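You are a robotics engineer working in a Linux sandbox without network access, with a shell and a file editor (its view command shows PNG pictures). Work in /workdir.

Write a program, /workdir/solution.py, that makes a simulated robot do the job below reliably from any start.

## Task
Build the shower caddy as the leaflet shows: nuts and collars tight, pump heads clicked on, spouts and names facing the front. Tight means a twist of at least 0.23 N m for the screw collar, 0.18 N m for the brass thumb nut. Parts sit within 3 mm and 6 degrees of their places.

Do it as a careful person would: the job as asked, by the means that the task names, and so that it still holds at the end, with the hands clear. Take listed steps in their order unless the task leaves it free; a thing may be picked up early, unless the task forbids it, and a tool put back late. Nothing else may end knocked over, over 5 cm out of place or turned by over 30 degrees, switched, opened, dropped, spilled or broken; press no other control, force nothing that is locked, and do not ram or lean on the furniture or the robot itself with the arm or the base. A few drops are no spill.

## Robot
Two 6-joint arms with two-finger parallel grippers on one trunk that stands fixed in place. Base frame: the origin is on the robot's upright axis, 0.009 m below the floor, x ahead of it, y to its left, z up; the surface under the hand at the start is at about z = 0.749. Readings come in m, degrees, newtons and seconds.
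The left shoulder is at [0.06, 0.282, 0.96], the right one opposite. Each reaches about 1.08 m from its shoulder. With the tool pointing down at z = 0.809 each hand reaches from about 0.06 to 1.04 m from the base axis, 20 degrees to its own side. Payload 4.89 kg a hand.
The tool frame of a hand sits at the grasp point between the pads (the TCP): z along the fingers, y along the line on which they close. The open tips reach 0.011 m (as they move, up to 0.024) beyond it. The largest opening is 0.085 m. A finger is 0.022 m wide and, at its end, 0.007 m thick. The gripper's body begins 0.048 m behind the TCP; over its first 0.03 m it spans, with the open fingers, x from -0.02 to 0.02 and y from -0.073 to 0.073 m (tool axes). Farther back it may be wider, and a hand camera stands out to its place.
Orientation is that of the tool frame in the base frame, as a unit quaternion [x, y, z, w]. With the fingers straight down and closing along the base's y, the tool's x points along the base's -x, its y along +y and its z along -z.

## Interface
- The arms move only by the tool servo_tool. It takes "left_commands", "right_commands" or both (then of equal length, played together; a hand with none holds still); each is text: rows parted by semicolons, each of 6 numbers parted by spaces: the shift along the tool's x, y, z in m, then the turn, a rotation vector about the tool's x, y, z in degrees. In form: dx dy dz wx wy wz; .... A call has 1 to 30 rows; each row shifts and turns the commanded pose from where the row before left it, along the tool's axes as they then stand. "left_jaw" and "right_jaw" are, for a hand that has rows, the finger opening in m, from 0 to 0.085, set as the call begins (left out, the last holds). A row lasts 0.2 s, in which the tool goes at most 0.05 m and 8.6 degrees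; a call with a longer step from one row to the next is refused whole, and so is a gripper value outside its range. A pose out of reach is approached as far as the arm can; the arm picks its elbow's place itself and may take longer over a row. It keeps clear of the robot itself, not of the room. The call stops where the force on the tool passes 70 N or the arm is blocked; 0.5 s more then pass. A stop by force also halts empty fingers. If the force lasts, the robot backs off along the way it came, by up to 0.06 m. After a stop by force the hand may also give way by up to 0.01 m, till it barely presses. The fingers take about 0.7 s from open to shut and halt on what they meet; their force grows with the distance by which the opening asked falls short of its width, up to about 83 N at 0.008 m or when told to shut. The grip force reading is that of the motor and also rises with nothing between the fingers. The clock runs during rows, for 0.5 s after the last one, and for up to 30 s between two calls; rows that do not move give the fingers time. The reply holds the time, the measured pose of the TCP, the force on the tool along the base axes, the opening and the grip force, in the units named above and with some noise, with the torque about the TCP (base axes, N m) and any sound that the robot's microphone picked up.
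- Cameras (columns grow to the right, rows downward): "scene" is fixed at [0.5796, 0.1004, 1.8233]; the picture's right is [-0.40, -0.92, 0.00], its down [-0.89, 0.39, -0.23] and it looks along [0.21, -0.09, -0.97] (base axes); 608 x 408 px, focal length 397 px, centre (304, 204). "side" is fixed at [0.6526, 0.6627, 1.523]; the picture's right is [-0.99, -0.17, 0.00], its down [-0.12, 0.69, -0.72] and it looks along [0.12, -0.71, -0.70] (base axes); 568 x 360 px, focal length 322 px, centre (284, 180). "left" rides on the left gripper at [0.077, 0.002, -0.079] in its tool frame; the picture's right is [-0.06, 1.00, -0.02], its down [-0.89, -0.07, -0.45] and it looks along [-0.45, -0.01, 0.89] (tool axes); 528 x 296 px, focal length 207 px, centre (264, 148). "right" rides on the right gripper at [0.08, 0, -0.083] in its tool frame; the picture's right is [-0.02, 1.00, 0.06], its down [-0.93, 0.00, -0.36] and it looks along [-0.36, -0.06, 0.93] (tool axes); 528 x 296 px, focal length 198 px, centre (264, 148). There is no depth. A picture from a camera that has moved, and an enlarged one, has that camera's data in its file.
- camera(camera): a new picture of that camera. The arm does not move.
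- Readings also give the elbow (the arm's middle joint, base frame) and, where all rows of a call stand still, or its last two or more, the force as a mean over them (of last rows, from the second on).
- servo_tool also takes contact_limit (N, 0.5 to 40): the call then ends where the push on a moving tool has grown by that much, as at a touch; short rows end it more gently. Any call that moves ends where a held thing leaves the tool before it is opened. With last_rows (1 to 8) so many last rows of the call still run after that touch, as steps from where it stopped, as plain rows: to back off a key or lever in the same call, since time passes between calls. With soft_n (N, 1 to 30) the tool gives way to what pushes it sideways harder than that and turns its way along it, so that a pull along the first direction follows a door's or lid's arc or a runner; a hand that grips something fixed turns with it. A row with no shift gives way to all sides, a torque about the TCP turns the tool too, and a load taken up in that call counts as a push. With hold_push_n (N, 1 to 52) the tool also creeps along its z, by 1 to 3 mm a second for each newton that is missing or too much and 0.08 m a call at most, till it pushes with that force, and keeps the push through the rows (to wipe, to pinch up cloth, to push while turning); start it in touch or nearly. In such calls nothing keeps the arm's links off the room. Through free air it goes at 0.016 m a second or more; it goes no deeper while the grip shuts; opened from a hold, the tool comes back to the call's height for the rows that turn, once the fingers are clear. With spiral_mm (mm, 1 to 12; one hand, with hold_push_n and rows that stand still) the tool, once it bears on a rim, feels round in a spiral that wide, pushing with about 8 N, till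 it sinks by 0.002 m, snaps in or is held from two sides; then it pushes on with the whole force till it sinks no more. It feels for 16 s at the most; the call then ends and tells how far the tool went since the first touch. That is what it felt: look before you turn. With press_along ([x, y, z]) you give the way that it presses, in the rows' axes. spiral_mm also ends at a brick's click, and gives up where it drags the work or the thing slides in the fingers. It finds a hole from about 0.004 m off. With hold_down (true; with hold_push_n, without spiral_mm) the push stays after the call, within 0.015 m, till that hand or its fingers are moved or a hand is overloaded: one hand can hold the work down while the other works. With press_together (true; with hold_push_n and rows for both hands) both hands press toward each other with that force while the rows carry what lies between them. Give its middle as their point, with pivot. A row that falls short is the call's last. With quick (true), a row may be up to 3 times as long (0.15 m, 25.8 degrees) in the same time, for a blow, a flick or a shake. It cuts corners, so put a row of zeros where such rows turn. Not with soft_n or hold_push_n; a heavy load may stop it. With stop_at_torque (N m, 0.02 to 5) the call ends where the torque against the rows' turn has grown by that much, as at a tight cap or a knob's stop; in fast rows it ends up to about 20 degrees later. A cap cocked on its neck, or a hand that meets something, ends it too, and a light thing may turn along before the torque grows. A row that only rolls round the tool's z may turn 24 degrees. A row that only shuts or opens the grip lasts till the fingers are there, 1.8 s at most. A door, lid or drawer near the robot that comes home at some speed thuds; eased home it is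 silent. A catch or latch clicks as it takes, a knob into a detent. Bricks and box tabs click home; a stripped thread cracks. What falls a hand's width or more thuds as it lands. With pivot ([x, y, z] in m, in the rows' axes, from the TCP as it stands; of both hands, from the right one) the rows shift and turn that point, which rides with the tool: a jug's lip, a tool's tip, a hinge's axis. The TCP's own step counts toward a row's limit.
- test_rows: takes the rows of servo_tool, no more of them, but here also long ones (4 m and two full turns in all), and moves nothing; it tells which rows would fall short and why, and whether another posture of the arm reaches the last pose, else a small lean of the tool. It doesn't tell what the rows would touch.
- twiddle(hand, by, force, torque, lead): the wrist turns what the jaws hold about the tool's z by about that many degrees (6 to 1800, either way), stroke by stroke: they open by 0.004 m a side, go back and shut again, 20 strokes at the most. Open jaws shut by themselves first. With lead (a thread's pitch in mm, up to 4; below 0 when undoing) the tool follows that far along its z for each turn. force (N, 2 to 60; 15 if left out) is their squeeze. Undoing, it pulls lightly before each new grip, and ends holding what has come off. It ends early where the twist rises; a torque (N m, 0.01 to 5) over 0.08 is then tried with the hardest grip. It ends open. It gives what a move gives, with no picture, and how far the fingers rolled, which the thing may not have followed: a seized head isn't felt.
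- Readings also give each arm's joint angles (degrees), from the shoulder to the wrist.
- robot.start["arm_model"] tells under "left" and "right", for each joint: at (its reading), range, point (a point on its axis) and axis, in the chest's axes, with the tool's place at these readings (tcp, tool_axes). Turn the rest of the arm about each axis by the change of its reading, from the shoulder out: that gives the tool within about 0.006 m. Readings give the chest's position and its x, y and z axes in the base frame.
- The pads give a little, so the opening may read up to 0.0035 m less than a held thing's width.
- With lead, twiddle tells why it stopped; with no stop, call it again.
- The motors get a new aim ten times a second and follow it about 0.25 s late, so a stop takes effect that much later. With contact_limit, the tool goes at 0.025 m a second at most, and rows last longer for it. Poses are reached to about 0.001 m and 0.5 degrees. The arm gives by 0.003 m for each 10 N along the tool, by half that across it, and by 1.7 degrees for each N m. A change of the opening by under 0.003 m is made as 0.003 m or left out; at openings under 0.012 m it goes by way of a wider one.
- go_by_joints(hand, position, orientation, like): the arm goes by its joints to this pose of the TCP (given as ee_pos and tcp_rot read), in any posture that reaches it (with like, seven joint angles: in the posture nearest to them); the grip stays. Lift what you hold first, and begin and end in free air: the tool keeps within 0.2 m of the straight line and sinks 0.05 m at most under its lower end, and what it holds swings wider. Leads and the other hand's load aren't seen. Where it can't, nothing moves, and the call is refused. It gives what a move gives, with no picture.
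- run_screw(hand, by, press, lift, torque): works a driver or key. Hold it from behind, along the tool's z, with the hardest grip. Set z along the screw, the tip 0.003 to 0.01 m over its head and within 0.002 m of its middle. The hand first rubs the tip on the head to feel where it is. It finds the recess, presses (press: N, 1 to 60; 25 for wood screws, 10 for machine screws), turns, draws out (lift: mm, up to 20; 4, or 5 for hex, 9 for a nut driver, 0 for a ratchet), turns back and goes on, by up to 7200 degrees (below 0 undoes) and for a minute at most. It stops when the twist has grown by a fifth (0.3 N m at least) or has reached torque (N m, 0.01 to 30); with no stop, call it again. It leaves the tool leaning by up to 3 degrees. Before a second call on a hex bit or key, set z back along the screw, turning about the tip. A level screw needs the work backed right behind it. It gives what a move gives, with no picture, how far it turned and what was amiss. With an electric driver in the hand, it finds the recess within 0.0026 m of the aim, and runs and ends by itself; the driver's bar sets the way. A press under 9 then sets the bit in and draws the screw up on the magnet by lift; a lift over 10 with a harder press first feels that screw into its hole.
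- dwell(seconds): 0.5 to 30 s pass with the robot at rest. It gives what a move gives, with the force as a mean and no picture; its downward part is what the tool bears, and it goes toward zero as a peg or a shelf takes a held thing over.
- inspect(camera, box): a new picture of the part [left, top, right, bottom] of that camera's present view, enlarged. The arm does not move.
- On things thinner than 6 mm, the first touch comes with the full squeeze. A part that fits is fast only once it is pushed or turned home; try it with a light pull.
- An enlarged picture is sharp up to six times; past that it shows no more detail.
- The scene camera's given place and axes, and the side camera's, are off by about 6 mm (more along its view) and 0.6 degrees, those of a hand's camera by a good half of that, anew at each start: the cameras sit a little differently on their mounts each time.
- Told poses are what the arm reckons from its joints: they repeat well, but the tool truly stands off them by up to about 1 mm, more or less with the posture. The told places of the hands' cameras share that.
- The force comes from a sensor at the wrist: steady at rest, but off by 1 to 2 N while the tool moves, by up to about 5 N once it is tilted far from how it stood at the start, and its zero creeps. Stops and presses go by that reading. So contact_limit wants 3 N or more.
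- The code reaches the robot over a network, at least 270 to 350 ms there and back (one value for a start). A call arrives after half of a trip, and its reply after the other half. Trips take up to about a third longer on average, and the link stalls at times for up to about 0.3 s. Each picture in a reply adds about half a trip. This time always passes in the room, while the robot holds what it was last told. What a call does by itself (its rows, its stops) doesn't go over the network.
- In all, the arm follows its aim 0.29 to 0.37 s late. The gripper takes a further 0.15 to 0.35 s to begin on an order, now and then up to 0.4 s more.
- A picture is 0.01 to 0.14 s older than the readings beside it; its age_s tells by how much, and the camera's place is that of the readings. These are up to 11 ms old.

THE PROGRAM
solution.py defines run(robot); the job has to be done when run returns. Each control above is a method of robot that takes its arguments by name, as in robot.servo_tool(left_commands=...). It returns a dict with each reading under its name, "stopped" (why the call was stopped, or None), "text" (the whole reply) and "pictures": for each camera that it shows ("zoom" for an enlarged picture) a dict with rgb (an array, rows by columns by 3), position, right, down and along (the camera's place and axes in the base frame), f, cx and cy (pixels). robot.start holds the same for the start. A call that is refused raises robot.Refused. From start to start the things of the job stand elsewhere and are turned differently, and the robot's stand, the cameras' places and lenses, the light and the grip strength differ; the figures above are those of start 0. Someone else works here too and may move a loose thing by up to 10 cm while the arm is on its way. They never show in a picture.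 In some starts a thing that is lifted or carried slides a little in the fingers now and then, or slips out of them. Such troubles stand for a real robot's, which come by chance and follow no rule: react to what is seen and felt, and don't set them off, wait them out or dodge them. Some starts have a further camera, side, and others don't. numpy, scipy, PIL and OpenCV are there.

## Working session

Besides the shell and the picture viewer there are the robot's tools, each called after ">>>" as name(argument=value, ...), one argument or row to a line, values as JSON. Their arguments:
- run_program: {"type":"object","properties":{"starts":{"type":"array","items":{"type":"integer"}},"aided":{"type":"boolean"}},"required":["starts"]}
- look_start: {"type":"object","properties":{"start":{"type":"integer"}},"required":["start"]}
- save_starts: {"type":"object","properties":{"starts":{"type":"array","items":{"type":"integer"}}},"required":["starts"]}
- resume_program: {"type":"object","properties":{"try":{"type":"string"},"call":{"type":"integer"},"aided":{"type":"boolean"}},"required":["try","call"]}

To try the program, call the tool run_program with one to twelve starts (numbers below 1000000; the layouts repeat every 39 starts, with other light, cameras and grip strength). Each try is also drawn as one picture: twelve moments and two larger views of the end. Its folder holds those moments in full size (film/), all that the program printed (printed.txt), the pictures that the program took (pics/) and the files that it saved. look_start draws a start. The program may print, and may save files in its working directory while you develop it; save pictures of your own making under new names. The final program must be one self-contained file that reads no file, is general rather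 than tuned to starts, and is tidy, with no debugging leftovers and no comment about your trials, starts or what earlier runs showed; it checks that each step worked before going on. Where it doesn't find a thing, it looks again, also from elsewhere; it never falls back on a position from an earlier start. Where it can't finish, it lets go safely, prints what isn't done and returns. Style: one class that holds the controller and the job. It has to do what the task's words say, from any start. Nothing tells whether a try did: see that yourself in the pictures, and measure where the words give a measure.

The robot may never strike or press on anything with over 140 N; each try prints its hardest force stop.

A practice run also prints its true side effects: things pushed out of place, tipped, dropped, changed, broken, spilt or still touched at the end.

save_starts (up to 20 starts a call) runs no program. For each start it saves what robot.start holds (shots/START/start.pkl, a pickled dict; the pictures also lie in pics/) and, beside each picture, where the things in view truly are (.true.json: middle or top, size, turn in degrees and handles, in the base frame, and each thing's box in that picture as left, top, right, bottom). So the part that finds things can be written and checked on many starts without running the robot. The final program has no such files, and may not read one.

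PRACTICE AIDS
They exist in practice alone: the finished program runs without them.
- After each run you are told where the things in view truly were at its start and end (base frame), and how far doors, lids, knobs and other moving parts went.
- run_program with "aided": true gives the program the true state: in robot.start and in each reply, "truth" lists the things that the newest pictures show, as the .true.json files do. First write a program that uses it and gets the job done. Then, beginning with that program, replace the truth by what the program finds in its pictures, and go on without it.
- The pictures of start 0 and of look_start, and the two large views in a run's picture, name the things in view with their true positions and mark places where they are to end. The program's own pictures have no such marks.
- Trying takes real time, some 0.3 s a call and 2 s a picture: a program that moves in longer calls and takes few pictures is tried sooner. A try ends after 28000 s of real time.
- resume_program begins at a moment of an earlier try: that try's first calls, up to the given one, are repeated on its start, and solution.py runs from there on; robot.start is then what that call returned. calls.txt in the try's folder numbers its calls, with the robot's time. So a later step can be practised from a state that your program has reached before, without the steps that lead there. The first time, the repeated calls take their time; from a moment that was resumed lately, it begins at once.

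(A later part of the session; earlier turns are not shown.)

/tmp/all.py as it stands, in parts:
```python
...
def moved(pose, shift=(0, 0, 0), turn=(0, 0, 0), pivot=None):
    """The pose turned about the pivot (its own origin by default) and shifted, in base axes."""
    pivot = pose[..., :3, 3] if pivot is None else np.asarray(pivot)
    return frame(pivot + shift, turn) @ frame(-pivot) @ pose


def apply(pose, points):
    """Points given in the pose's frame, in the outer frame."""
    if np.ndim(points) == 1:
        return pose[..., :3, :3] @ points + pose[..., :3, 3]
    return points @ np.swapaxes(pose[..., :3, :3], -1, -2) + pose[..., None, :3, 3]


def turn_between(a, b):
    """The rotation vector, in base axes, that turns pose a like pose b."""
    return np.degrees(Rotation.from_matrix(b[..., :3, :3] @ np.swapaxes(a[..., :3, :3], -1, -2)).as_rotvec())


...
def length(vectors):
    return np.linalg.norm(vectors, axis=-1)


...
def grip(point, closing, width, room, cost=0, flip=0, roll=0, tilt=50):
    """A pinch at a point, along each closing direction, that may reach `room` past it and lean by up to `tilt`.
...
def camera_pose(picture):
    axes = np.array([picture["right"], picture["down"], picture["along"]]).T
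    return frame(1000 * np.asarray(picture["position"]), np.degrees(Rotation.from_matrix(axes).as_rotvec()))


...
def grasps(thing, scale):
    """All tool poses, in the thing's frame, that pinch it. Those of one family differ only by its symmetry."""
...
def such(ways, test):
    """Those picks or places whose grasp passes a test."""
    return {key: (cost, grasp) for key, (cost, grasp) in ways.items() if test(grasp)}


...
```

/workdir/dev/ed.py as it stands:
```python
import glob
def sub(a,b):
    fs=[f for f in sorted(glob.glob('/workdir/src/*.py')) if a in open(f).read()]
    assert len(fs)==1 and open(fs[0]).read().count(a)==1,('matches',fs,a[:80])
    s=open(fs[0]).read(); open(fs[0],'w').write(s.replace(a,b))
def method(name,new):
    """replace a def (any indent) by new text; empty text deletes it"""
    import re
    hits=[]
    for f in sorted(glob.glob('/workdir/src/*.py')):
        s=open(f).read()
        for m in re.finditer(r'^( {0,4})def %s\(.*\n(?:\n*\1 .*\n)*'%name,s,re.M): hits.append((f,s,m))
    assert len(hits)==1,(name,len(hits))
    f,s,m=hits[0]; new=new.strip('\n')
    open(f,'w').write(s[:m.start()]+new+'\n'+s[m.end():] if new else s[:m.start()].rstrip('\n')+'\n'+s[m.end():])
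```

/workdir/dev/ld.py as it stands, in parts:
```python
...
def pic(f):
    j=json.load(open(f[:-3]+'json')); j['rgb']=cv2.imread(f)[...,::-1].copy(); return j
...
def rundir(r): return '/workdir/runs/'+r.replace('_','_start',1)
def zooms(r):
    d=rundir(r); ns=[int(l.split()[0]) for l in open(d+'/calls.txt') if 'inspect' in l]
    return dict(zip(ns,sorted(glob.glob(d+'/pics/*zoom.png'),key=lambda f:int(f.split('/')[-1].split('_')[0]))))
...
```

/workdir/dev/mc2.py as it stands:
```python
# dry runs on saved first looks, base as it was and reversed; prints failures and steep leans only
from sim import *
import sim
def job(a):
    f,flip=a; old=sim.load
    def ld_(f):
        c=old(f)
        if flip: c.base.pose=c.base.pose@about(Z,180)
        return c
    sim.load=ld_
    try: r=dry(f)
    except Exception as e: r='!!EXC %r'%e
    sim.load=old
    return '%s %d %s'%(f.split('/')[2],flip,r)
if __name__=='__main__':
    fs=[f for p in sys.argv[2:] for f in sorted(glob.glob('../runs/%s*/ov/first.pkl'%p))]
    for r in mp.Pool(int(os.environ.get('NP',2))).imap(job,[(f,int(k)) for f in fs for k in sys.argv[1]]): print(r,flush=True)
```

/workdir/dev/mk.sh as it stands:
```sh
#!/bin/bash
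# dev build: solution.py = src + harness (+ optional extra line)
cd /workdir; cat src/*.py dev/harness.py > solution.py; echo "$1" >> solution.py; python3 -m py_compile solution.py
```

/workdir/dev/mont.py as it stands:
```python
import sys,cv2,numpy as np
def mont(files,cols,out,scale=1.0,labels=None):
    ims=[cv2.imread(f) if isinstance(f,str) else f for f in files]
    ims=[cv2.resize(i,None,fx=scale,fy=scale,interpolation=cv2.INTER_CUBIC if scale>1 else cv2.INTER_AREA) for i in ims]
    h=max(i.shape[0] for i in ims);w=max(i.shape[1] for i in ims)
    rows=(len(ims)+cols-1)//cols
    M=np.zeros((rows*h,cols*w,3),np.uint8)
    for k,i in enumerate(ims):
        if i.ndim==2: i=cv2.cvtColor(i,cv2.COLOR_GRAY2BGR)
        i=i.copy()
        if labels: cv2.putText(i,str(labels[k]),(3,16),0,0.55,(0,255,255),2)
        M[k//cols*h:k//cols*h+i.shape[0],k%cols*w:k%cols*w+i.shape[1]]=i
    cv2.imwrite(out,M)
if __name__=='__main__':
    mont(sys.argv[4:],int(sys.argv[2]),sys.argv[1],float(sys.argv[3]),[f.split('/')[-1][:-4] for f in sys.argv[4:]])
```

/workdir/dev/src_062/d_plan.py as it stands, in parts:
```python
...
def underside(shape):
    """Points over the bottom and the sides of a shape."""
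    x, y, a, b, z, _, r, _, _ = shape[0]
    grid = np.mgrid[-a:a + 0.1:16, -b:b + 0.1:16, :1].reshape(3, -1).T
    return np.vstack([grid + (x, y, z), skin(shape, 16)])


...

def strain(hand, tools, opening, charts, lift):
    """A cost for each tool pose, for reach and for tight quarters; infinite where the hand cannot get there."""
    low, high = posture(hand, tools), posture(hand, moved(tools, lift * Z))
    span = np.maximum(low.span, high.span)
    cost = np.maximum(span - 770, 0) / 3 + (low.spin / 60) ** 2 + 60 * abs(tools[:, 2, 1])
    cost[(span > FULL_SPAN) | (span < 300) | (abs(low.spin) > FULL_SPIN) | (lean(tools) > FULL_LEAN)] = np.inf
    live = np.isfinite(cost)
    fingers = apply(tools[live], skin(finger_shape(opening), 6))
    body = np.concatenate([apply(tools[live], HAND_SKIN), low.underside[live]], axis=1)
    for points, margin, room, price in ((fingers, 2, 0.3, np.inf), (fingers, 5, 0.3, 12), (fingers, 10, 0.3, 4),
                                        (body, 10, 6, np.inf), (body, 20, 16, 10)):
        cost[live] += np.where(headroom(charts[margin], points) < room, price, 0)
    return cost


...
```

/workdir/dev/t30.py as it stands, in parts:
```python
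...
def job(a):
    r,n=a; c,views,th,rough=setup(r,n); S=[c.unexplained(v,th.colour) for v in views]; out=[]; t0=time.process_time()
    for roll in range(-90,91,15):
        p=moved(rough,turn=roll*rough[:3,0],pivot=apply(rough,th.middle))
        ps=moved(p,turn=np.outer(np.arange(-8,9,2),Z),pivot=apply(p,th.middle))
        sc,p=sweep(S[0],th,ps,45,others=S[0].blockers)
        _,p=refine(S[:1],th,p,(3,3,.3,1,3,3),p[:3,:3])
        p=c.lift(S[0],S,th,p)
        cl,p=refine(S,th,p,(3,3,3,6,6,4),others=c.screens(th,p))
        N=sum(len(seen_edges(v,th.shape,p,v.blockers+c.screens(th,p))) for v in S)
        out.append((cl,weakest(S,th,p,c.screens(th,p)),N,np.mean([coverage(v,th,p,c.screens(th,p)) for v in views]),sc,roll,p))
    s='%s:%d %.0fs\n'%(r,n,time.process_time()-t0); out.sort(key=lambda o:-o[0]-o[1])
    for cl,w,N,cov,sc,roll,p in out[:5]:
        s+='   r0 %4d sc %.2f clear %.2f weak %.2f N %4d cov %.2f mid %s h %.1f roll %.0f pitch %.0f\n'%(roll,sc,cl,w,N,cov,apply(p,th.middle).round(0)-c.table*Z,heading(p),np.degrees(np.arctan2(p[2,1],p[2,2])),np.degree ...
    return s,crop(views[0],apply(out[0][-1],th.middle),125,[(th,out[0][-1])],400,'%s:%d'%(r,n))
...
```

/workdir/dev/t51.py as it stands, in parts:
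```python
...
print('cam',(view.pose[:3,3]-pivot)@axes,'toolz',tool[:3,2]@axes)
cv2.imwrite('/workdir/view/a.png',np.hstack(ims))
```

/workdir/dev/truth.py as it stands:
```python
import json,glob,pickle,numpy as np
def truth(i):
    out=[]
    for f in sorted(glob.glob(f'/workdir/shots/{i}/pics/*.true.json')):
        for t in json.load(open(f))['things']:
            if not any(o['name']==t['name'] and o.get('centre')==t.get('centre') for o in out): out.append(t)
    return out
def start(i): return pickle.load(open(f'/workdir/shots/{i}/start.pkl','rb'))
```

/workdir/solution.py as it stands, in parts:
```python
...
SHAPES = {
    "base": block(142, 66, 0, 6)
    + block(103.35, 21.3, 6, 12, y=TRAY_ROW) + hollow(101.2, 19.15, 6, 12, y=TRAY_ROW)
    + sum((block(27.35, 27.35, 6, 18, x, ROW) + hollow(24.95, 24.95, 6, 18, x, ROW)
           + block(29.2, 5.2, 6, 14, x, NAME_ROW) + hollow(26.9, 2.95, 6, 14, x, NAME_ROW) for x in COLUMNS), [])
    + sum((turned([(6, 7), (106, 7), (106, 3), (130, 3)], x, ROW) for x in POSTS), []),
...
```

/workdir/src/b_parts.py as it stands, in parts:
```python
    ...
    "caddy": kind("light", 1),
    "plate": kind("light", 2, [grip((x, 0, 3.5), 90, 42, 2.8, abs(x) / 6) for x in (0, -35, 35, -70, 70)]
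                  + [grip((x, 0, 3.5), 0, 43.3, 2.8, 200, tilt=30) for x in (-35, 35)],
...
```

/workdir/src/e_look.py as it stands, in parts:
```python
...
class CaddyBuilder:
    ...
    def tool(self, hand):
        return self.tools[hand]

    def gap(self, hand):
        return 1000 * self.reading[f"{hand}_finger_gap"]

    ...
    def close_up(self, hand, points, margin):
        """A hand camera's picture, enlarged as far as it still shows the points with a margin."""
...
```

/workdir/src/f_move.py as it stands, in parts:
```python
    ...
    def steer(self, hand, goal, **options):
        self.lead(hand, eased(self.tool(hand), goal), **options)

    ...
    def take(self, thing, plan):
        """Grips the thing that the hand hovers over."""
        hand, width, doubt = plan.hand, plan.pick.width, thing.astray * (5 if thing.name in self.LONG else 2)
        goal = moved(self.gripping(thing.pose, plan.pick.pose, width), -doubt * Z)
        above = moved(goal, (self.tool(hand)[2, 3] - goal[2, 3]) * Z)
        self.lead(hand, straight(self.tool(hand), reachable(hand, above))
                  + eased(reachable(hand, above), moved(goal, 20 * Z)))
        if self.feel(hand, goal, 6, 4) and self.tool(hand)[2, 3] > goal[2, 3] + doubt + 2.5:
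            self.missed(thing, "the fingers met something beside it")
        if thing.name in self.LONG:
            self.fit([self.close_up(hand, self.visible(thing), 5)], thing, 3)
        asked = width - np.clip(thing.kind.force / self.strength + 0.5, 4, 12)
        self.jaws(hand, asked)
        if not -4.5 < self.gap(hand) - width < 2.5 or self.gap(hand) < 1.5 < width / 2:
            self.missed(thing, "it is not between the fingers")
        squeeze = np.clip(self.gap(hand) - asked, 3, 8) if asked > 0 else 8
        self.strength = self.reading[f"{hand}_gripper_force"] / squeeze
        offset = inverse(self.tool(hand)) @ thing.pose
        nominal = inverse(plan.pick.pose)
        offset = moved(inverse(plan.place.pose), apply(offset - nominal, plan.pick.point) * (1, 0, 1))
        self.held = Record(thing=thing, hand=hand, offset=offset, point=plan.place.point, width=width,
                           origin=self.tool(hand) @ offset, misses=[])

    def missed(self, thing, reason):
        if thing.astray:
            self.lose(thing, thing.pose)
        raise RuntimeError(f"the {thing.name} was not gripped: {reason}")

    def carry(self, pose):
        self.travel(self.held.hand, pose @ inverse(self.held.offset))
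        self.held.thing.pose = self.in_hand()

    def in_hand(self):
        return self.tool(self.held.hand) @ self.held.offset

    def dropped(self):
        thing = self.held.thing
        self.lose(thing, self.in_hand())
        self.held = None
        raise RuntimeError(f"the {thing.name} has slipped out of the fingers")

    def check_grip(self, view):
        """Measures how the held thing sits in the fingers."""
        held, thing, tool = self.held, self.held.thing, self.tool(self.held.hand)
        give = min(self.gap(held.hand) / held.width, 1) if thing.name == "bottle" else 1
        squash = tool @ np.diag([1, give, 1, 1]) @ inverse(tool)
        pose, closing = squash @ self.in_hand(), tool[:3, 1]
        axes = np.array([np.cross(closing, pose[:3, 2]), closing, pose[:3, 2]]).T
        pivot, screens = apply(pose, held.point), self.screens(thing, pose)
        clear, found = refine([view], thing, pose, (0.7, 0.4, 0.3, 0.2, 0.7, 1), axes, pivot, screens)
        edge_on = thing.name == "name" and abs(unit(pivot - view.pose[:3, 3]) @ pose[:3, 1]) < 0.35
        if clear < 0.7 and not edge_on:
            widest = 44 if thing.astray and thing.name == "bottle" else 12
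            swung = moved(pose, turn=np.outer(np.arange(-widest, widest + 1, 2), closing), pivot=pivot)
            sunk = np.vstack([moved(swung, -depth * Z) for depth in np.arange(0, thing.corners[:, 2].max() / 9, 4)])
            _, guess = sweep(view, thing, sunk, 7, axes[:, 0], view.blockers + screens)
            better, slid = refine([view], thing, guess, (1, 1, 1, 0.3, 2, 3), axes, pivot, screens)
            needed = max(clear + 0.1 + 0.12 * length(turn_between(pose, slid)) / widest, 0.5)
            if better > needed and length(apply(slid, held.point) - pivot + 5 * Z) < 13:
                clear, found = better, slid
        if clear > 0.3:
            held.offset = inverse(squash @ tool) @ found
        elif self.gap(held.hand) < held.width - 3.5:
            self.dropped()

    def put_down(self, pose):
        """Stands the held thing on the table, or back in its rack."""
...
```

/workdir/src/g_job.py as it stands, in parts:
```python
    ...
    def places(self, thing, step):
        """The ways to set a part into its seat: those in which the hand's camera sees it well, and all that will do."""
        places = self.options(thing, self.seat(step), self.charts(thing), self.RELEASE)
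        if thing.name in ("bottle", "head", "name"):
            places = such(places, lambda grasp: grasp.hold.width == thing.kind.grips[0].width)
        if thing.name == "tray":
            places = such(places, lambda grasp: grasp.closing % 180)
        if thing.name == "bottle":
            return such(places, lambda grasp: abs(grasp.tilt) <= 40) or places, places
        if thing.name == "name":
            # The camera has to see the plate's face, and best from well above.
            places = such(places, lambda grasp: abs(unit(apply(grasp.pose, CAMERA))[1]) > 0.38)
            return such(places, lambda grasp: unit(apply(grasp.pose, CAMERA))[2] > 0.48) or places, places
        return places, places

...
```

```bash
cd /workdir/dev; cut -c1-150 ../runs/068_start260/log.txt | sed -n 1,60p | grep "fit\|STRAI\|snap\|STEP\|F \[[^]]* [345][0-9]\."; echo; grep -v "   \. " ../runs/067_start260/log.txt | grep -B9 -A12 "nut does not get" | grep -v feel| cut -c1-170; grep -B3 -A3 "left the tool" ../runs/067_start255/log.txt | tail -7 | cut -c1-190
```

```text
1410.7 #3 fit head dark 0.41 [869.8 -40.5 904.6] h-96.8 t5.3 moved [ 0.8  0.4 -6.5] [ 4.  -3.5  0.1] [1, 3]
1410.7 #3 == STEP head None [  0.  28. 162.] real 1839 cpu 3
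1410.7 #3 STRAIGHTEN [-4.   3.5 -0.1]
1427.0 #8 fit head dark 0.62 [869.3 -40.6 905.1] h-96.5 t8.3 moved [-0.6 -0.7  0.4] [ 3.3 -0.6  0.3] [8, 6]
1444.2 #16   . r 3 [865.9 -39.4 919.2] F [ 0.2 -2.3 32.9] T -0.03 0.04 -0.03 gap 23.8 54 e39 s13
1445.8 #17   . r 3 [866.1 -40.1 916.6] F [-1.4 -0.9 45.6] T -0.02 0.12 -0.03 gap 23.8 54 e40 s13 heard: snap
1460.3 #28 fit head dark 0.77 [868.4 -41.7 903.3] h-96.5 t1.7 moved [ 0.2  0.1 -0.1] [-1.4  0.9  0.4] [26, 28]
1460.3 #28 STRAIGHT [ 1.4 -0.9 -0.4]
1460.3 #28 == STEP head None [ 70.  28. 162.] real 1940 cpu 7
1470.2 #32 fit head dark 0.85 [723.5 202.2 745.7] h6.2 t0.0 moved [ 0.2 -1.  -0. ] [ 0.  -0.  -0.6] [32, 30]
1485.3 #39 fit pump light 0.63 [ 860.3 -112.3  772. ] h-96.9 t0.0 moved [ 0.2 -0.6 -0.8] [-0.  0. -0.] [39, 37]
1497.6 #46   . r 3 [ 855.9 -111.   920.2] F [ 0.8 -4.  37.2] T -0.07 0.01 -0.02 gap 24.2 55 e53 s32

 276.1 #141 SEEK True [-1.2 -0.3  2.2] [-0.   0.3 -0.3]
 282.2 #146 fit nut brass 0.78 [884.9  80.7 865.4] h-97.1 t0.1 moved [-0.5 -0.7  1.4] [ 0.  0. -0.] [144, 146]
 282.2 #146 SCREW left tilt -10 arc 170
 289.3 #150 fit nut brass 0.81 [884.7  81.2 865.6] h-97.1 t0.1 moved [-0.2  0.5  0.2] [-0.  0. -0.] [150, 148]
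 540.4 #207 TIGHT False grip 31 0.02 0.07 0.09 0.06 0.09 0.08 0.14 0.11 0.11 0.14 0.12 0.11 0.13 0.15 0.1 0.11
 593.5 #229 TIGHT False grip 32 0.05 0.06 0.05 0.11 0.11 0.11 0.14 0.11 0.09 0.13 0.07 0.11 0.15 0.1 0.14 0.13
 629.8 #239 fit nut brass 0.05 [884.7  85.3 859.2] h-97.0 t0.1 moved [0.  4.1 1.2] [-0.  -0.   0.2] [237, 239]
 634.2 #241 FOLLOW [0.3 3.4 0. ] [-0.  -0.   0.2]
 634.2 #241 !!! screw RuntimeError('the nut does not get tight')
 662.4 #273 FOLLOW [-0.1 -0.2  0. ] [-0.  -0.  -0.2]
 662.4 #273 LOOK s=1.0068 z=746.4 missing []
 662.4 #273 == STEP nut None [-126.   28.  118.] real 1059 cpu 51
 662.4 #273 SCREW left tilt 0 arc 300
 678.2 #277 fit nut brass 0.47 [884.3  85.  859.5] h-96.4 t0.1 moved [-0.5 -3.5  0.3] [-0.  -0.   0.6] [277, 275]
 710.1 #292 TIGHT True grip 31 0.02 0.09 0.06 0.15 0.14 0.24 0.21 0.35 0.49
 715.7 #297 fit nut brass 0.79 [884.7  85.2 858.2] h-95.9 t0.1 moved [0.4 0.2 0.4] [-0.   0.   0.4] [295, 297]
 719.8 #299 FOLLOW [0.3 0.3 0. ] [ 0.  -0.   0.2]
 719.8 #299 == STEP nut None [126.  28. 118.] real 1138 cpu 52
 719.8 #299 HOVER nut brass [835.5 236.9 746.1] h-0.4 t0.0 left tilt -30 closing 90 150 at [ 0.   0.  10.1] cost 16
 728.7 #303 fit nut brass 0.76 [836.1 236.8 745.5] h-0.4 t0.0 moved [ 0.6 -0.1 -0.6] [-0.  0. -0.] [303, 301]
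 306.9 #159   . l 1 left_=0 right=0 [919.7 279.4 836.4] F [-1.5 -2.7  0.7] T -0.06 0.02 0.08 gap 12.0 34 e47 s15
 310.0 #160   . l 30 [897.2 282.6 880. ] F [ -0.4  -1.2 -11.2] T 0.4 0.1 0.07 gap 13.7 34 e51 s13 stopped in row 11 (right hand): the held thing left the tool; the commanded pose is now the 
 313.1 #161   . l 11 [897.8 283.1 840.4] F [-1.4  4.9 -1.5] T -0.08 -0.08 -0.09 gap 12.0 34 e54 s13
 313.1 #161 !!! bring_base RuntimeError('stopped in row 11 (right hand): the held thing left the tool; the commanded pose is now the measured one')
 315.5 #162   . l 1 left_=0.021 [898.  283.2 840.9] F [-0.5 -0.1 -0.1] T 0.0 -0.1 0.02 gap 21.6 0 e55 s13
 317.0 #163   . l 3 [897.6 282.2 866.2] F [-0.5 -0.1 -0.3] T 0.02 -0.1 0.03 gap 21.6 0 e52 s13
 318.5 #164   . r 1 right=0.009 [942.3  49.3 838.2] F [-0.5  2.  -1. ] T -0.13 -0.12 -0.21 gap 10.1 0 e48 s-10
```

```bash
cd /workdir; cp -r src dev/src_068; cat src/*.py > solution.py; python3 -m py_compile solution.py; awk 'length>120{print FILENAME": "FNR}' solution.py; python3 - <<'EOF'
import ast,re,collections
s=open('solution.py').read(); T=ast.parse(s); W=collections.Counter(re.findall(r'\w+',s))
names={n.name for n in ast.walk(T) if isinstance(n,(ast.FunctionDef,ast.ClassDef))}|{n.id for n in ast.walk(T) if isinstance(n,ast.Name) and isinstance(n.ctx,ast.Store)}|{a.asname or a.name for n in ast.walk(T) if isinstance(n,(ast.Import,ast.ImportFrom)) for a in n.names}
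print('once:',[n for n in names if W[n]<2]); print('classes',[n.name for n in ast.walk(T) if isinstance(n,ast.ClassDef)])
for f in ast.walk(T):
    if isinstance(f,ast.FunctionDef):
        st={n.id for n in ast.walk(f) if isinstance(n,ast.Name) and isinstance(n.ctx,ast.Store)}|{a.arg for a in f.args.args}; ld={n.id for n in ast.walk(f) if isinstance(n,ast.Name) and isinstance(n.ctx,ast.Load)}
        if st-ld-{'_','self'}: print(f.name,st-ld)
EOF
grep -n "print(\|open(\|pickle\|truth" solution.py; grep -n "#" solution.py | grep -v -- "-----"; sed -n 1,22p solution.py; cd dev; timeout 400 python3 mc2.py 0 067 2>&1 | tail -8 | cut -c1-60
```

```text
once: ['__init__']
classes ['CaddyBuilder']
underside {'_', 'r'}
2188:                print(f"Mishap: {mishap}")
2212:        print("Not done: " + ", ".join(left) if left else "The caddy is built.")
308:APRON = np.array(block(160, 70, 0, 300, y=-60) + block(110, 100, 0, 300, y=-100))  # the hand's room at the names
1076:            # A view that shows little of the caddy fits many poses; the one that is known comes first.
1382:            share = 0.1 if fit.name == "plate" else 0.4  # The lock plate mirrors the bottles' colours.
1675:        # A bottle also has to clear the tray, which stands higher than the rim of its pocket.
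1735:        # A plate that has caught on a stud hangs askew in the fingers and has to be taken anew.
1814:            # The readings scatter: the fewer of them are taken together, the wider is the margin.
1839:            # A leaning hand may not feel the thread's end in a fast stroke, so from there on it also tries slowly.
2116:            # The camera has to see the plate's face, and best from well above.
"""Builds the shower caddy: tray, bottles, lock plate, nuts, pumps, collars, heads, name plates.

Every part has a small solid model. Parts are found by colour and outline and measured by fitting
the model's edges to the hand cameras' pictures. Grips and paths are planned over a height map.
Lengths are in mm and angles in degrees; a pose is a 4x4 matrix in the robot's base frame.
"""
import itertools
from types import SimpleNamespace as Record

import cv2
import numpy as np
from scipy import ndimage
from scipy.spatial.transform import Rotation

X, Y, Z = np.eye(3)
HANDS = {"left": 1, "right": -1}


# ---------------------------------------------------------------- poses

def frame(shift=(0, 0, 0), turn=(0, 0, 0)):
    """The pose, or stack of poses, with this origin and rotation vector."""
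067_start255 0 255 t677 cpu56 (1006,99,92) HAUL[-20, -35]^0(
067_start256 0 256 t600 cpu31 (903,-27,-85) HAUL[-15, -15]^0
067_start257 0 257 t621 cpu34 (968,-118,-82) HAUL[-30, -30]^
067_start258 0 258 t498 cpu15 (905,-26,-80) (905,-26,-80) tr
067_start259 0 259 t634 cpu30 (956,161,-92) tra:r0(1) HAUL[-
067_start260 0 260 t529 cpu22 (841,-42,-97) (841,-42,-97) tr
067_start261 0 261 t505 cpu17 (875,-116,-88) (875,-116,-88) 
067_start262 0 262 t539 cpu26 (861,44,-87) (861,44,-87) tra:
```

```bash
cd /workdir; sed -i 's/x, y, a, b, z, _, r, _, _ = shape\[0\]/x, y, a, b, z = shape[0, :5]/' src/d_plan.py; grep -n "underside(" src/*.py | cut -c1-150; cat src/*.py > solution.py; python3 -c "
import solution as s, numpy as np
print(s.underside(np.array(s.SHAPES['base'],float)[:1]).shape)"; md5sum solution.py
```

```text
src/d_plan.py:41:def underside(shape):
src/f_move.py:44:                           + ([apply(held.offset, underside(held.thing.shape))] if held else []))
src/g_job.py:27:        chart, sole = self.charts(base, *movable)[20], underside(base.shape[:1])
src/g_job.py:62:            hurdle = -headroom(charts[2], apply(way, underside(self.base.shape[:1]))).min()
(274, 3)
a64a43628b33acae423fb2efeefb0f43  solution.py
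```

>>> run_program(
  starts=[263,264,265,266,268],
)

```text
start 263: the program ran to its end; ended at 1453 s after 655 calls; force stops 0; side effects: none; picture: runs/069_start263/film.png
truly, at the start (base frame, m): caddy base middle [0.896, 0.002, 0.8], turned 91.0 degrees; green caddy bottle middle [0.796, 0.218, 0.797], turned 124.0 degrees; dip tube pump middle [0.846, -0.287, 0.815], turned -76.0 degrees; green name plate middle [0.787, -0.404, 0.756], turned -84.0 degrees; orange caddy bottle middle [0.946, 0.203, 0.797], turned 83.0 degrees; dip tube pump middle [0.859, -0.339, 0.815], turned -76.0 degrees; orange name plate middle [0.771, -0.244, 0.756], turned -84.0 degrees; pink caddy bottle middle [1.046, 0.305, 0.797], turned -133.0 degrees; dip tube pump middle [0.872, -0.39, 0.815], turned -159.0 degrees; pink name plate middle [0.779, -0.324, 0.756], turned 96.0 degrees; lock plate middle [0.744, -0.05, 0.751], turned 104.0 degrees; white drip tray middle [0.657, -0.018, 0.746], turned -87.0 degrees; screw collar middle [0.733, 0.2, 0.744], turned -114.0 degrees; pump head middle [0.677, 0.159, 0.747], turned 143.0 degrees; screw collar middle [0.821, 0.296, 0.744], turned -73.0 degrees; pump head middle [0.677, 0.323, 0.747], turned 5.0 degrees
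truly, at the end (base frame, m): caddy base middle [0.852, 0.001, 0.8], turned -76.0 degrees; green caddy bottle middle [0.862, 0.073, 0.804], turned 104.0 degrees; dip tube pump middle [0.862, 0.073, 0.83], turned -44.0 degrees; green name plate middle [0.781, 0.053, 0.757], turned -75.0 degrees; orange caddy bottle middle [0.878, 0.007, 0.804], turned 104.0 degrees; dip tube pump middle [0.878, 0.007, 0.83], turned -40.0 degrees; orange name plate middle [0.797, -0.013, 0.757], turned -75.0 degrees; pink caddy bottle middle [0.895, -0.058, 0.804], turned -76.0 degrees; dip tube pump middle [0.895, -0.058, 0.83], turned -122.0 degrees; pink name plate middle [0.815, -0.079, 0.757], turned -75.0 degrees; lock plate middle [0.878, 0.008, 0.843], turned 105.0 degrees; white drip tray middle [0.829, -0.005, 0.753], turned -76.0 degrees; screw collar middle [0.895, -0.058, 0.862], turned -174.0 degrees; pump head middle [0.88, -0.061, 0.898], turned -76.0 degrees; screw collar middle [0.862, 0.073, 0.862], turned -135.0 degrees; pump head middle [0.863, 0.003, 0.898], turned -75.0 degrees
The caddy is built.

start 264: the program ran to its end; ended at 819 s after 408 calls; force stops 0; side effects: none; picture: runs/069_start264/film.png
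truly, at the start (base frame, m): caddy base middle [0.928, -0.141, 0.797], turned -109.0 degrees; green caddy bottle middle [0.91, 0.184, 0.794], turned -28.0 degrees; dip tube pump middle [0.871, -0.337, 0.813], turned -164.0 degrees; green name plate middle [0.761, -0.547, 0.751], turned 84.0 degrees; orange caddy bottle middle [0.873, 0.279, 0.794], turned 107.0 degrees; dip tube pump middle [0.857, -0.392, 0.813], turned -127.0 degrees; orange name plate middle [0.78, -0.377, 0.751], turned 84.0 degrees; pink caddy bottle middle [1.06, 0.13, 0.794], turned 7.0 degrees; dip tube pump middle [0.843, -0.448, 0.813], turned -16.0 degrees; pink name plate middle [0.771, -0.462, 0.751], turned 84.0 degrees; lock plate middle [0.759, -0.148, 0.745], turned -108.0 degrees; white drip tray middle [0.67, -0.064, 0.74], turned 85.0 degrees; screw collar middle [0.861, 0.134, 0.738], turned -36.0 degrees; pump head middle [0.803, 0.067, 0.741], turned -50.0 degrees; screw collar middle [0.753, 0.154, 0.738], turned -61.0 degrees; pump head middle [0.877, 0.094, 0.741], turned 140.0 degrees
truly, at the end (base frame, m): caddy base middle [0.909, -0.12, 0.797], turned -105.0 degrees; green caddy bottle middle [1.011, -0.074, 0.774], turned 165.0 degrees; dip tube pump middle [0.871, -0.337, 0.813], turned -164.0 degrees; green name plate middle [0.761, -0.547, 0.751], turned 84.0 degrees; orange caddy bottle middle [0.992, -0.144, 0.765], turned 75.0 degrees; dip tube pump middle [0.857, -0.392, 0.813], turned -127.0 degrees; orange name plate middle [0.78, -0.377, 0.751], turned 84.0 degrees; pink caddy bottle middle [0.984, -0.211, 0.764], turned 165.0 degrees; dip tube pump middle [0.843, -0.448, 0.813], turned -16.0 degrees; pink name plate middle [0.771, -0.462, 0.751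], turned 84.0 degrees; lock plate middle [0.916, -0.1, 0.758], turned -103.0 degrees; white drip tray middle [0.871, -0.12, 0.753], turned 69.0 degrees; screw collar middle [0.861, 0.134, 0.738], turned -36.0 degrees; pump head middle [0.803, 0.067, 0.741], turned -50.0 degrees; screw collar middle [0.753, 0.154, 0.738], turned -61.0 degrees; pump head middle [0.877, 0.094, 0.741], turned 140.0 degrees
Mishap: the tray is not where it should be
Mishap: the plate has slipped out of the fingers
Mishap: the plate is not where it should be
Mishap: there is no room for the plate
Mishap: there is no room for the plate
Mishap: there is no room for the plate
Mishap: there is no room for the plate
Not done: green bottle, orange bottle, pink bottle, plate, nut, nut, pump, pump, pump, collar, collar, collar, head, head, head, green name, orange name, pink name

start 265: the program ran to its end; ended at 1379 s after 654 calls; force stops 0; side effects: none; picture: runs/069_start265/film.png
truly, at the start (base frame, m): caddy base middle [0.893, 0.029, 0.806], turned -85.0 degrees; green caddy bottle middle [0.809, 0.409, 0.803], turned 7.0 degrees; dip tube pump middle [0.901, -0.211, 0.821], turned 96.0 degrees; green name plate middle [0.777, -0.344, 0.762], turned -82.0 degrees; orange caddy bottle middle [0.902, 0.25, 0.803], turned -15.0 degrees; dip tube pump middle [0.922, -0.261, 0.821], turned 36.0 degrees; orange name plate middle [0.765, -0.264, 0.762], turned 98.0 degrees; pink caddy bottle middle [0.714, 0.444, 0.803], turned 62.0 degrees; dip tube pump middle [0.942, -0.311, 0.821], turned -40.0 degrees; pink name plate middle [0.789, -0.425, 0.762], turned -82.0 degrees; lock plate middle [0.713, 0.033, 0.758], turned -85.0 degrees; white drip tray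 middle [0.644, 0.041, 0.751], turned -86.0 degrees; screw collar middle [0.666, 0.308, 0.75], turned -76.0 degrees; pump head middle [0.622, 0.193, 0.752], turned -45.0 degrees; screw collar middle [0.759, 0.276, 0.75], turned -113.0 degrees; pump head middle [0.78, 0.319, 0.752], turned 25.0 degrees
truly, at the end (base frame, m): caddy base middle [0.835, 0.002, 0.806], turned -86.0 degrees; green caddy bottle middle [0.856, 0.073, 0.81], turned 5.0 degrees; dip tube pump middle [0.856, 0.073, 0.837], turned 115.0 degrees; green name plate middle [0.772, 0.066, 0.763], turned -86.0 degrees; orange caddy bottle middle [0.862, 0.004, 0.81], turned 3.0 degrees; dip tube pump middle [0.862, 0.004, 0.837], turned 68.0 degrees; orange name plate middle [0.778, -0.002, 0.763], turned -85.0 degrees; pink caddy bottle middle [0.867, -0.065, 0.81], turned 95.0 degrees; dip tube pump middle [0.867, -0.065, 0.837], turned -11.0 degrees; pink name plate middle [0.784, -0.071, 0.763], turned -86.0 degrees; lock plate middle [0.861, 0.003, 0.849], turned -86.0 degrees; white drip tray middle [0.811, 0.0, 0.758], turned -86.0 degrees; screw collar middle [0.862, 0.004, 0.868], turned 129.0 degrees; pump head middle [0.851, -0.066, 0.905], turned -86.0 degrees; screw collar middle [0.867, -0.065, 0.868], turned 80.0 degrees; pump head middle [0.84, 0.071, 0.905], turned -85.0 degrees
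The caddy is built.

start 266: the program ran to its end; ended at 1327 s after 619 calls; force stops 0; side effects: none; picture: runs/069_start266/film.png
truly, at the start (base frame, m): caddy base middle [0.86, -0.054, 0.795], turned -103.0 degrees; green caddy bottle middle [0.814, 0.391, 0.792], turned -26.0 degrees; dip tube pump middle [0.933, -0.266, 0.809], turned -15.0 degrees; green name plate middle [0.751, -0.445, 0.753], turned 80.0 degrees; orange caddy bottle middle [0.902, 0.412, 0.792], turned -106.0 degrees; dip tube pump middle [0.92, -0.316, 0.809], turned 54.0 degrees; orange name plate middle [0.764, -0.368, 0.753], turned -100.0 degrees; pink caddy bottle middle [0.947, 0.277, 0.792], turned 116.0 degrees; dip tube pump middle [0.907, -0.366, 0.809], turned 21.0 degrees; pink name plate middle [0.778, -0.291, 0.753], turned -100.0 degrees; lock plate middle [0.638, 0.039, 0.749], turned 88.0 degrees; white drip tray middle [0.724, -0.064, 0.742], turned 74.0 degrees; screw collar middle [0.844, 0.17, 0.741], turned -127.0 degrees; pump head middle [0.605, -0.32, 0.743], turned 171.0 degrees; screw collar middle [0.821, 0.248, 0.741], turned 69.0 degrees; pump head middle [0.628, 0.318, 0.743], turned -99.0 degrees
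truly, at the end (base frame, m): caddy base middle [0.765, -0.021, 0.795], turned -104.0 degrees; green caddy bottle middle [0.806, 0.037, 0.798], turned -14.0 degrees; dip tube pump middle [0.806, 0.038, 0.824], turned 4.0 degrees; green name plate middle [0.728, 0.056, 0.754], turned -103.0 degrees; orange caddy bottle middle [0.79, -0.027, 0.798], turned -104.0 degrees; dip tube pump middle [0.79, -0.027, 0.824], turned 89.0 degrees; orange name plate middle [0.712, -0.007, 0.754], turned -104.0 degrees; pink caddy bottle middle [0.775, -0.091, 0.798], turned 75.0 degrees; dip tube pump middle [0.775, -0.09, 0.824], turned 56.0 degrees; pink name plate middle [0.696, -0.071, 0.754], turned -104.0 degrees; lock plate middle [0.791, -0.027, 0.836], turned 76.0 degrees; white drip tray middle [0.742, -0.015, 0.749], turned 77.0 degrees; screw collar middle [0.775, -0.091, 0.855], turned 153.0 degrees; pump head middle [0.76, -0.086, 0.89], turned -104.0 degrees; screw collar middle [0.806, 0.037, 0.855], turned -51.0 degrees; pump head middle [0.776, -0.023, 0.89], turned -104.0 degrees
The caddy is built.

start 268: the program ran to its end; ended at 1489 s after 670 calls; force stops 0; side effects: none; picture: runs/069_start268/film.png
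truly, at the start (base frame, m): caddy base middle [0.871, -0.043, 0.797], turned -94.0 degrees; green caddy bottle middle [0.948, 0.231, 0.794], turned 82.0 degrees; dip tube pump middle [0.832, -0.347, 0.812], turned -113.0 degrees; green name plate middle [0.728, -0.373, 0.755], turned 84.0 degrees; orange caddy bottle middle [0.86, 0.182, 0.794], turned -150.0 degrees; dip tube pump middle [0.817, -0.397, 0.812], turned 172.0 degrees; orange name plate middle [0.738, -0.295, 0.755], turned -97.0 degrees; pink caddy bottle middle [1.051, 0.265, 0.794], turned 51.0 degrees; dip tube pump middle [0.803, -0.447, 0.812], turned 84.0 degrees; pink name plate middle [0.747, -0.218, 0.755], turned -97.0 degrees; lock plate middle [0.716, -0.029, 0.752], turned 71.0 degrees; white drip tray middle [0.636, -0.045, 0.745], turned -98.0 degrees; screw collar middle [0.625, -0.254, 0.743], turned -104.0 degrees; pump head middle [0.735, 0.162, 0.745], turned -9.0 degrees; screw collar middle [0.654, 0.186, 0.743], turned -100.0 degrees; pump head middle [0.84, 0.313, 0.745], turned -147.0 degrees
truly, at the end (base frame, m): caddy base middle [0.843, -0.039, 0.797], turned -111.0 degrees; green caddy bottle middle [0.891, 0.014, 0.801], turned 68.0 degrees; dip tube pump middle [0.891, 0.014, 0.827], turned -65.0 degrees; green name plate middle [0.815, 0.043, 0.756], turned -111.0 degrees; orange caddy bottle middle [0.867, -0.049, 0.801], turned 158.0 degrees; dip tube pump middle [0.867, -0.049, 0.827], turned -151.0 degrees; orange name plate middle [0.791, -0.018, 0.756], turned -111.0 degrees; pink caddy bottle middle [0.843, -0.11, 0.801], turned 68.0 degrees; dip tube pump middle [0.843, -0.11, 0.827], turned 102.0 degrees; pink name plate middle [0.768, -0.08,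 0.756], turned -112.0 degrees; lock plate middle [0.868, -0.048, 0.839], turned 68.0 degrees; white drip tray middle [0.821, -0.03, 0.751], turned -111.0 degrees; screw collar middle [0.843, -0.11, 0.857], turned -23.0 degrees; pump head middle [0.829, -0.104, 0.892], turned -112.0 degrees; screw collar middle [0.891, 0.014, 0.857], turned -37.0 degrees; pump head middle [0.877, 0.02, 0.892], turned -112.0 degrees
Mishap: the tray is not where it should be
The caddy is built.
```

```bash
cd /workdir/dev; d=../runs/069_start264; ls $d; ls $d/film; grep -n -i "left the tool\|thud" $d/calls.txt | cut -c1-200; sed -n 150,156p $d/calls.txt | cut -c1-200; awk '{printf "%s:%s ", $1, substr($0,index($0,$2),3)}' $d/calls.txt | cut -c1-100
```

```text
calls.txt
film
film.png
pics
printed.txt
solution.py
00_0s.png
01_23s.png
02_84s.png
03_120s.png
04_163s.png
05_211s.png
06_250s.png
07_309s.png
08_386s.png
09_495s.png
10_660s.png
11_819s.png
150 285.9 s inspect
151 288.1 s servo_tool
152 290.3 s servo_tool
153 292.1 s servo_tool
154 296.1 s servo_tool
155 296.4 s inspect
156 297.8 s servo_tool
1:2.3 2:2.6 3:3.2 4:3.8 5:4.3 6:4.8 7:5.3 8:5.8 9:6.3 10:9.8 11:10. 12:10. 13:11. 14:11. 15:12. 16:1
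```

View /workdir/runs/069_start264/film.png

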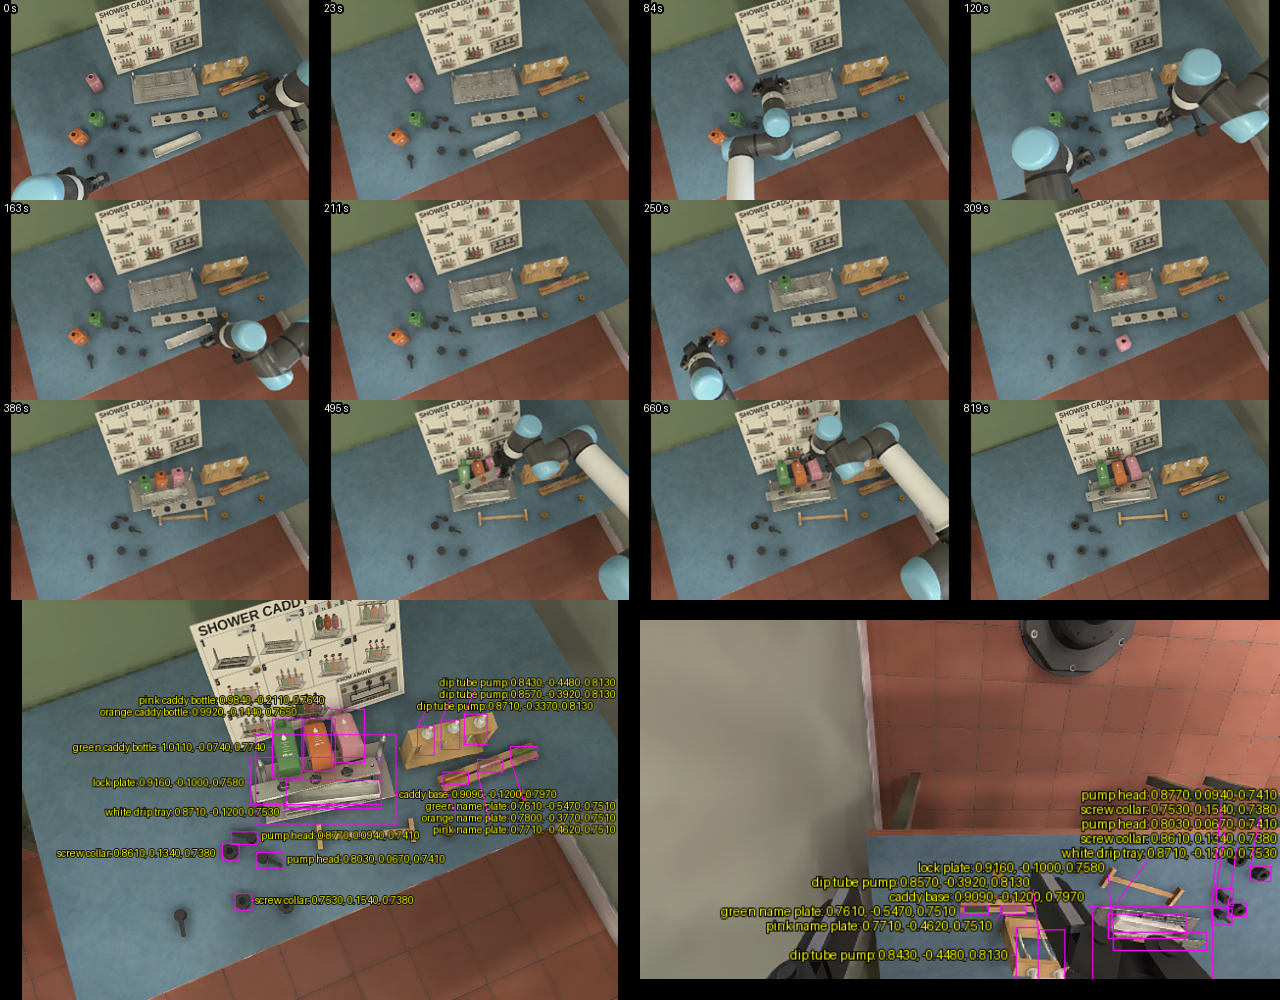

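```bash
cd /workdir/dev; d=../runs/069_start264; awk '$2>372 && $2<505 {printf "%s:%s%s ", $1, $2, substr($4,1,1)}' $d/calls.txt; echo; python3 - <<'EOF'
from ld import *
r='069_264'; z=zooms(r); T={int(l.split()[0]):float(l.split()[1]) for l in open(rundir(r)+'/calls.txt')}
ns=[n for n in z if 400<T[n]<500][-8:]; ims=[]
for n in ns:
    im=cv2.resize(cv2.imread(z[n]),(480,270)); cv2.putText(im,'%d %.0fs'%(n,T[n]),(4,20),0,.7,(0,255,255),2); ims.append(im); print(n,camera_pose(pic(z[n]))[:3,3])
ims+= [0*ims[0]]*(9-len(ims))
cv2.imwrite('/workdir/view/a.png',np.vstack([np.hstack(ims[i:i+3]) for i in (0,3,6)]))
EOF
```

```text
198:372.1i 199:372.6i 200:373.1i 201:373.5i 202:374.1i 203:374.6i 204:375.2i 205:375.7i 206:379.1s 207:379.4i 208:379.9i 209:380.4i 210:380.9i 211:381.5i 212:381.9i 213:382.5i 214:383.0i 215:385.6s 216:385.9i 217:386.4i 218:386.9i 219:387.4i 220:408.6s 221:409.0i 222:410.9s 223:411.3i 224:423.1s 225:423.5i 226:425.5s 227:425.8i 228:428.5s 229:430.6s 230:430.9i 231:432.9s 232:436.0s 233:436.3i 234:438.2s 235:438.6i 236:442.3s 237:443.9s 238:446.1s 239:447.9s 240:450.3s 241:452.1s 242:469.7s 243:471.1s 244:472.5s 245:474.2s 246:491.9s 247:493.2s 248:494.8s 249:496.6s 250:502.3s 251:504.1s 
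221 [ 703.6 -223.5 1009.3]
223 [ 705.2 -165.1 1008.9]
225 [ 692.6 -324.2  945. ]
227 [ 750.9 -341.3  944.8]
230 [ 751.6 -341.3  809.1]
233 [ 834.7 -284.   952. ]
235 [ 887.1 -300.8  958.4]
```

View /workdir/view/a.png

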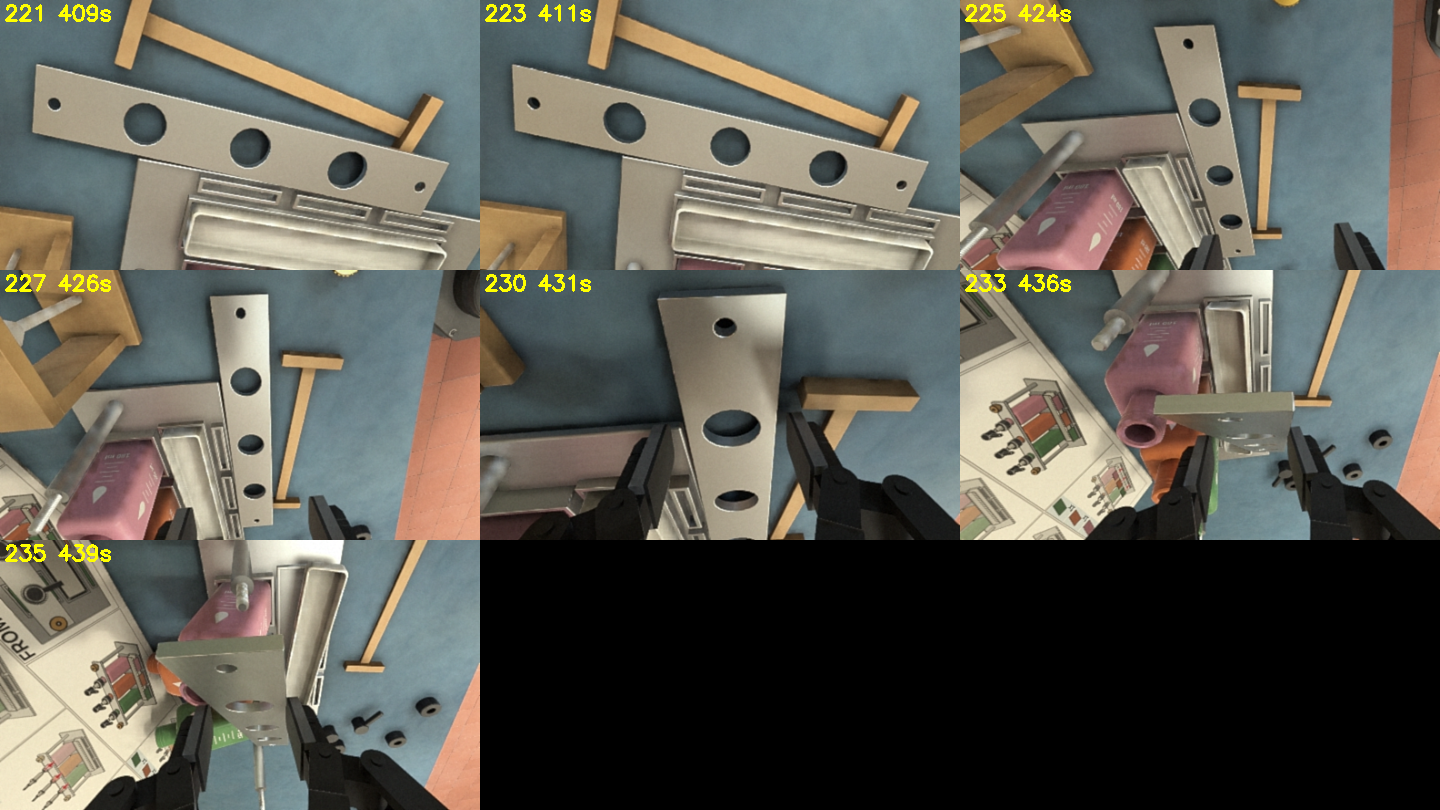

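```bash
cd /workdir/dev; python3 - <<'EOF'
import glob,re,collections,numpy as np
S=collections.defaultdict(list)
for f in sorted(glob.glob('../runs/0[2-9]*/log.txt')):
    L=[l for l in open(f) if '   . ' not in l]
    for i,l in enumerate(L):
        m=re.search(r'HOVER (plate|tray).* closing (\d+).* at \[\s*(\S+)',l)
        if m:
            g=next((x for x in L[i+1:i+8] if ' grip ' in x or 'HOVER' in x),'')
            if ' grip '+m[1] in g and g.count('[')>1:
                t=np.linalg.norm(np.array(re.findall(r'\[(.*?)\]',g)[-1].split(),float)); S[m[1],int(m[2])%180,round(abs(float(m[3]))/35)].append((float(g.split()[4]),round(t,1),f[8:20]))
for k,v in sorted(S.items()): print(k,len(v),'clear pct',np.percentile([x[0] for x in v],[0,5,50]),'turn',np.percentile([x[1] for x in v],[50,95,100]).round(1),[(a,float(b),c) for a,b,c in v if a<0.5 or b>3][:8])
EOF
```

```text
('plate', 0, 1) 6 clear pct [0.89   0.8925 0.94  ] turn [0.2 2.3 2.8] []
('plate', 90, 0) 113 clear pct [0.75 0.8  0.86] turn [0.3 0.7 1.4] []
('plate', 90, 1) 20 clear pct [0.65   0.6785 0.83  ] turn [0.3 0.5 0.6] []
('plate', 90, 2) 6 clear pct [0.76   0.7725 0.83  ] turn [0.3 0.5 0.6] []
('tray', 90, 0) 155 clear pct [0.71  0.797 0.86 ] turn [0.3 0.5 1.2] []
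('tray', 90, 1) 2 clear pct [0.8    0.8015 0.815 ] turn [0.4 0.7 0.7] []
```

```bash
cd /workdir/dev; cat > p54.py <<'EOF'
from ed import *
sub('''                           origin=self.tool(hand) @ offset, misses=[])

''','''                           origin=self.tool(hand) @ offset, misses=[])
        if thing.name in self.LONG and lever(plan.pick):
            self.heft(plan.pick)

    def heft(self, grasp):
        """Lifts a long thing that is held off its middle a little. If it sags, such grasps are not used again."""
        hand, thing, offset = self.held.hand, self.held.thing, self.held.offset
        self.steer(hand, moved(self.tool(hand), 35 * Z))
        clear = self.check_grip(self.close_up(hand, apply(self.in_hand(), thing.corners), 15))
        if clear < 0.45 or length(turn_between(offset, self.held.offset)) > 4:
            self.held.offset = offset
            self.grasps[thing.name] = [other for other in self.grasps[thing.name] if lever(other) < lever(grasp)]
            raise RuntimeError(f"the {thing.name} sags in the fingers")

''')
sub('"""Measures how the held thing sits in the fingers."""','"""Measures how the held thing sits in the fingers. Returns how clearly it is seen."""')
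sub('''        elif self.gap(held.hand) < held.width - 3.5:
            self.dropped()
''','''        elif self.gap(held.hand) < held.width - 3.5:
            self.dropped()
        return clear
''')
sub('''def strain(hand, tools''','''def lever(grasp):
    """How far a grasp across a long thing lies from its middle."""
    return abs(grasp.point[0]) if grasp.closing % 180 else 0


def strain(hand, tools''')
sub('''        if thing.name == "bottle":
            return such(places''','''        if thing.name == "plate":
            return such(places, lambda grasp: lever(grasp) < 50) or places, places
        if thing.name == "bottle":
            return such(places''')
sub('[grip((x, 0, 3.5), 90, 42, 2.8, abs(x) / 6) for x in (0, -35, 35, -70, 70)]','[grip((x, 0, 3.5), 90, 42, 2.8, (x / 17) ** 4) for x in (0, -35, 35, -70, 70)]')
EOF
python3 p54.py; ./mk.sh 'STEPS=[4]; KINDS["plate"].grips = KINDS["plate"].grips[3:]'
```

```text
(no output)
```

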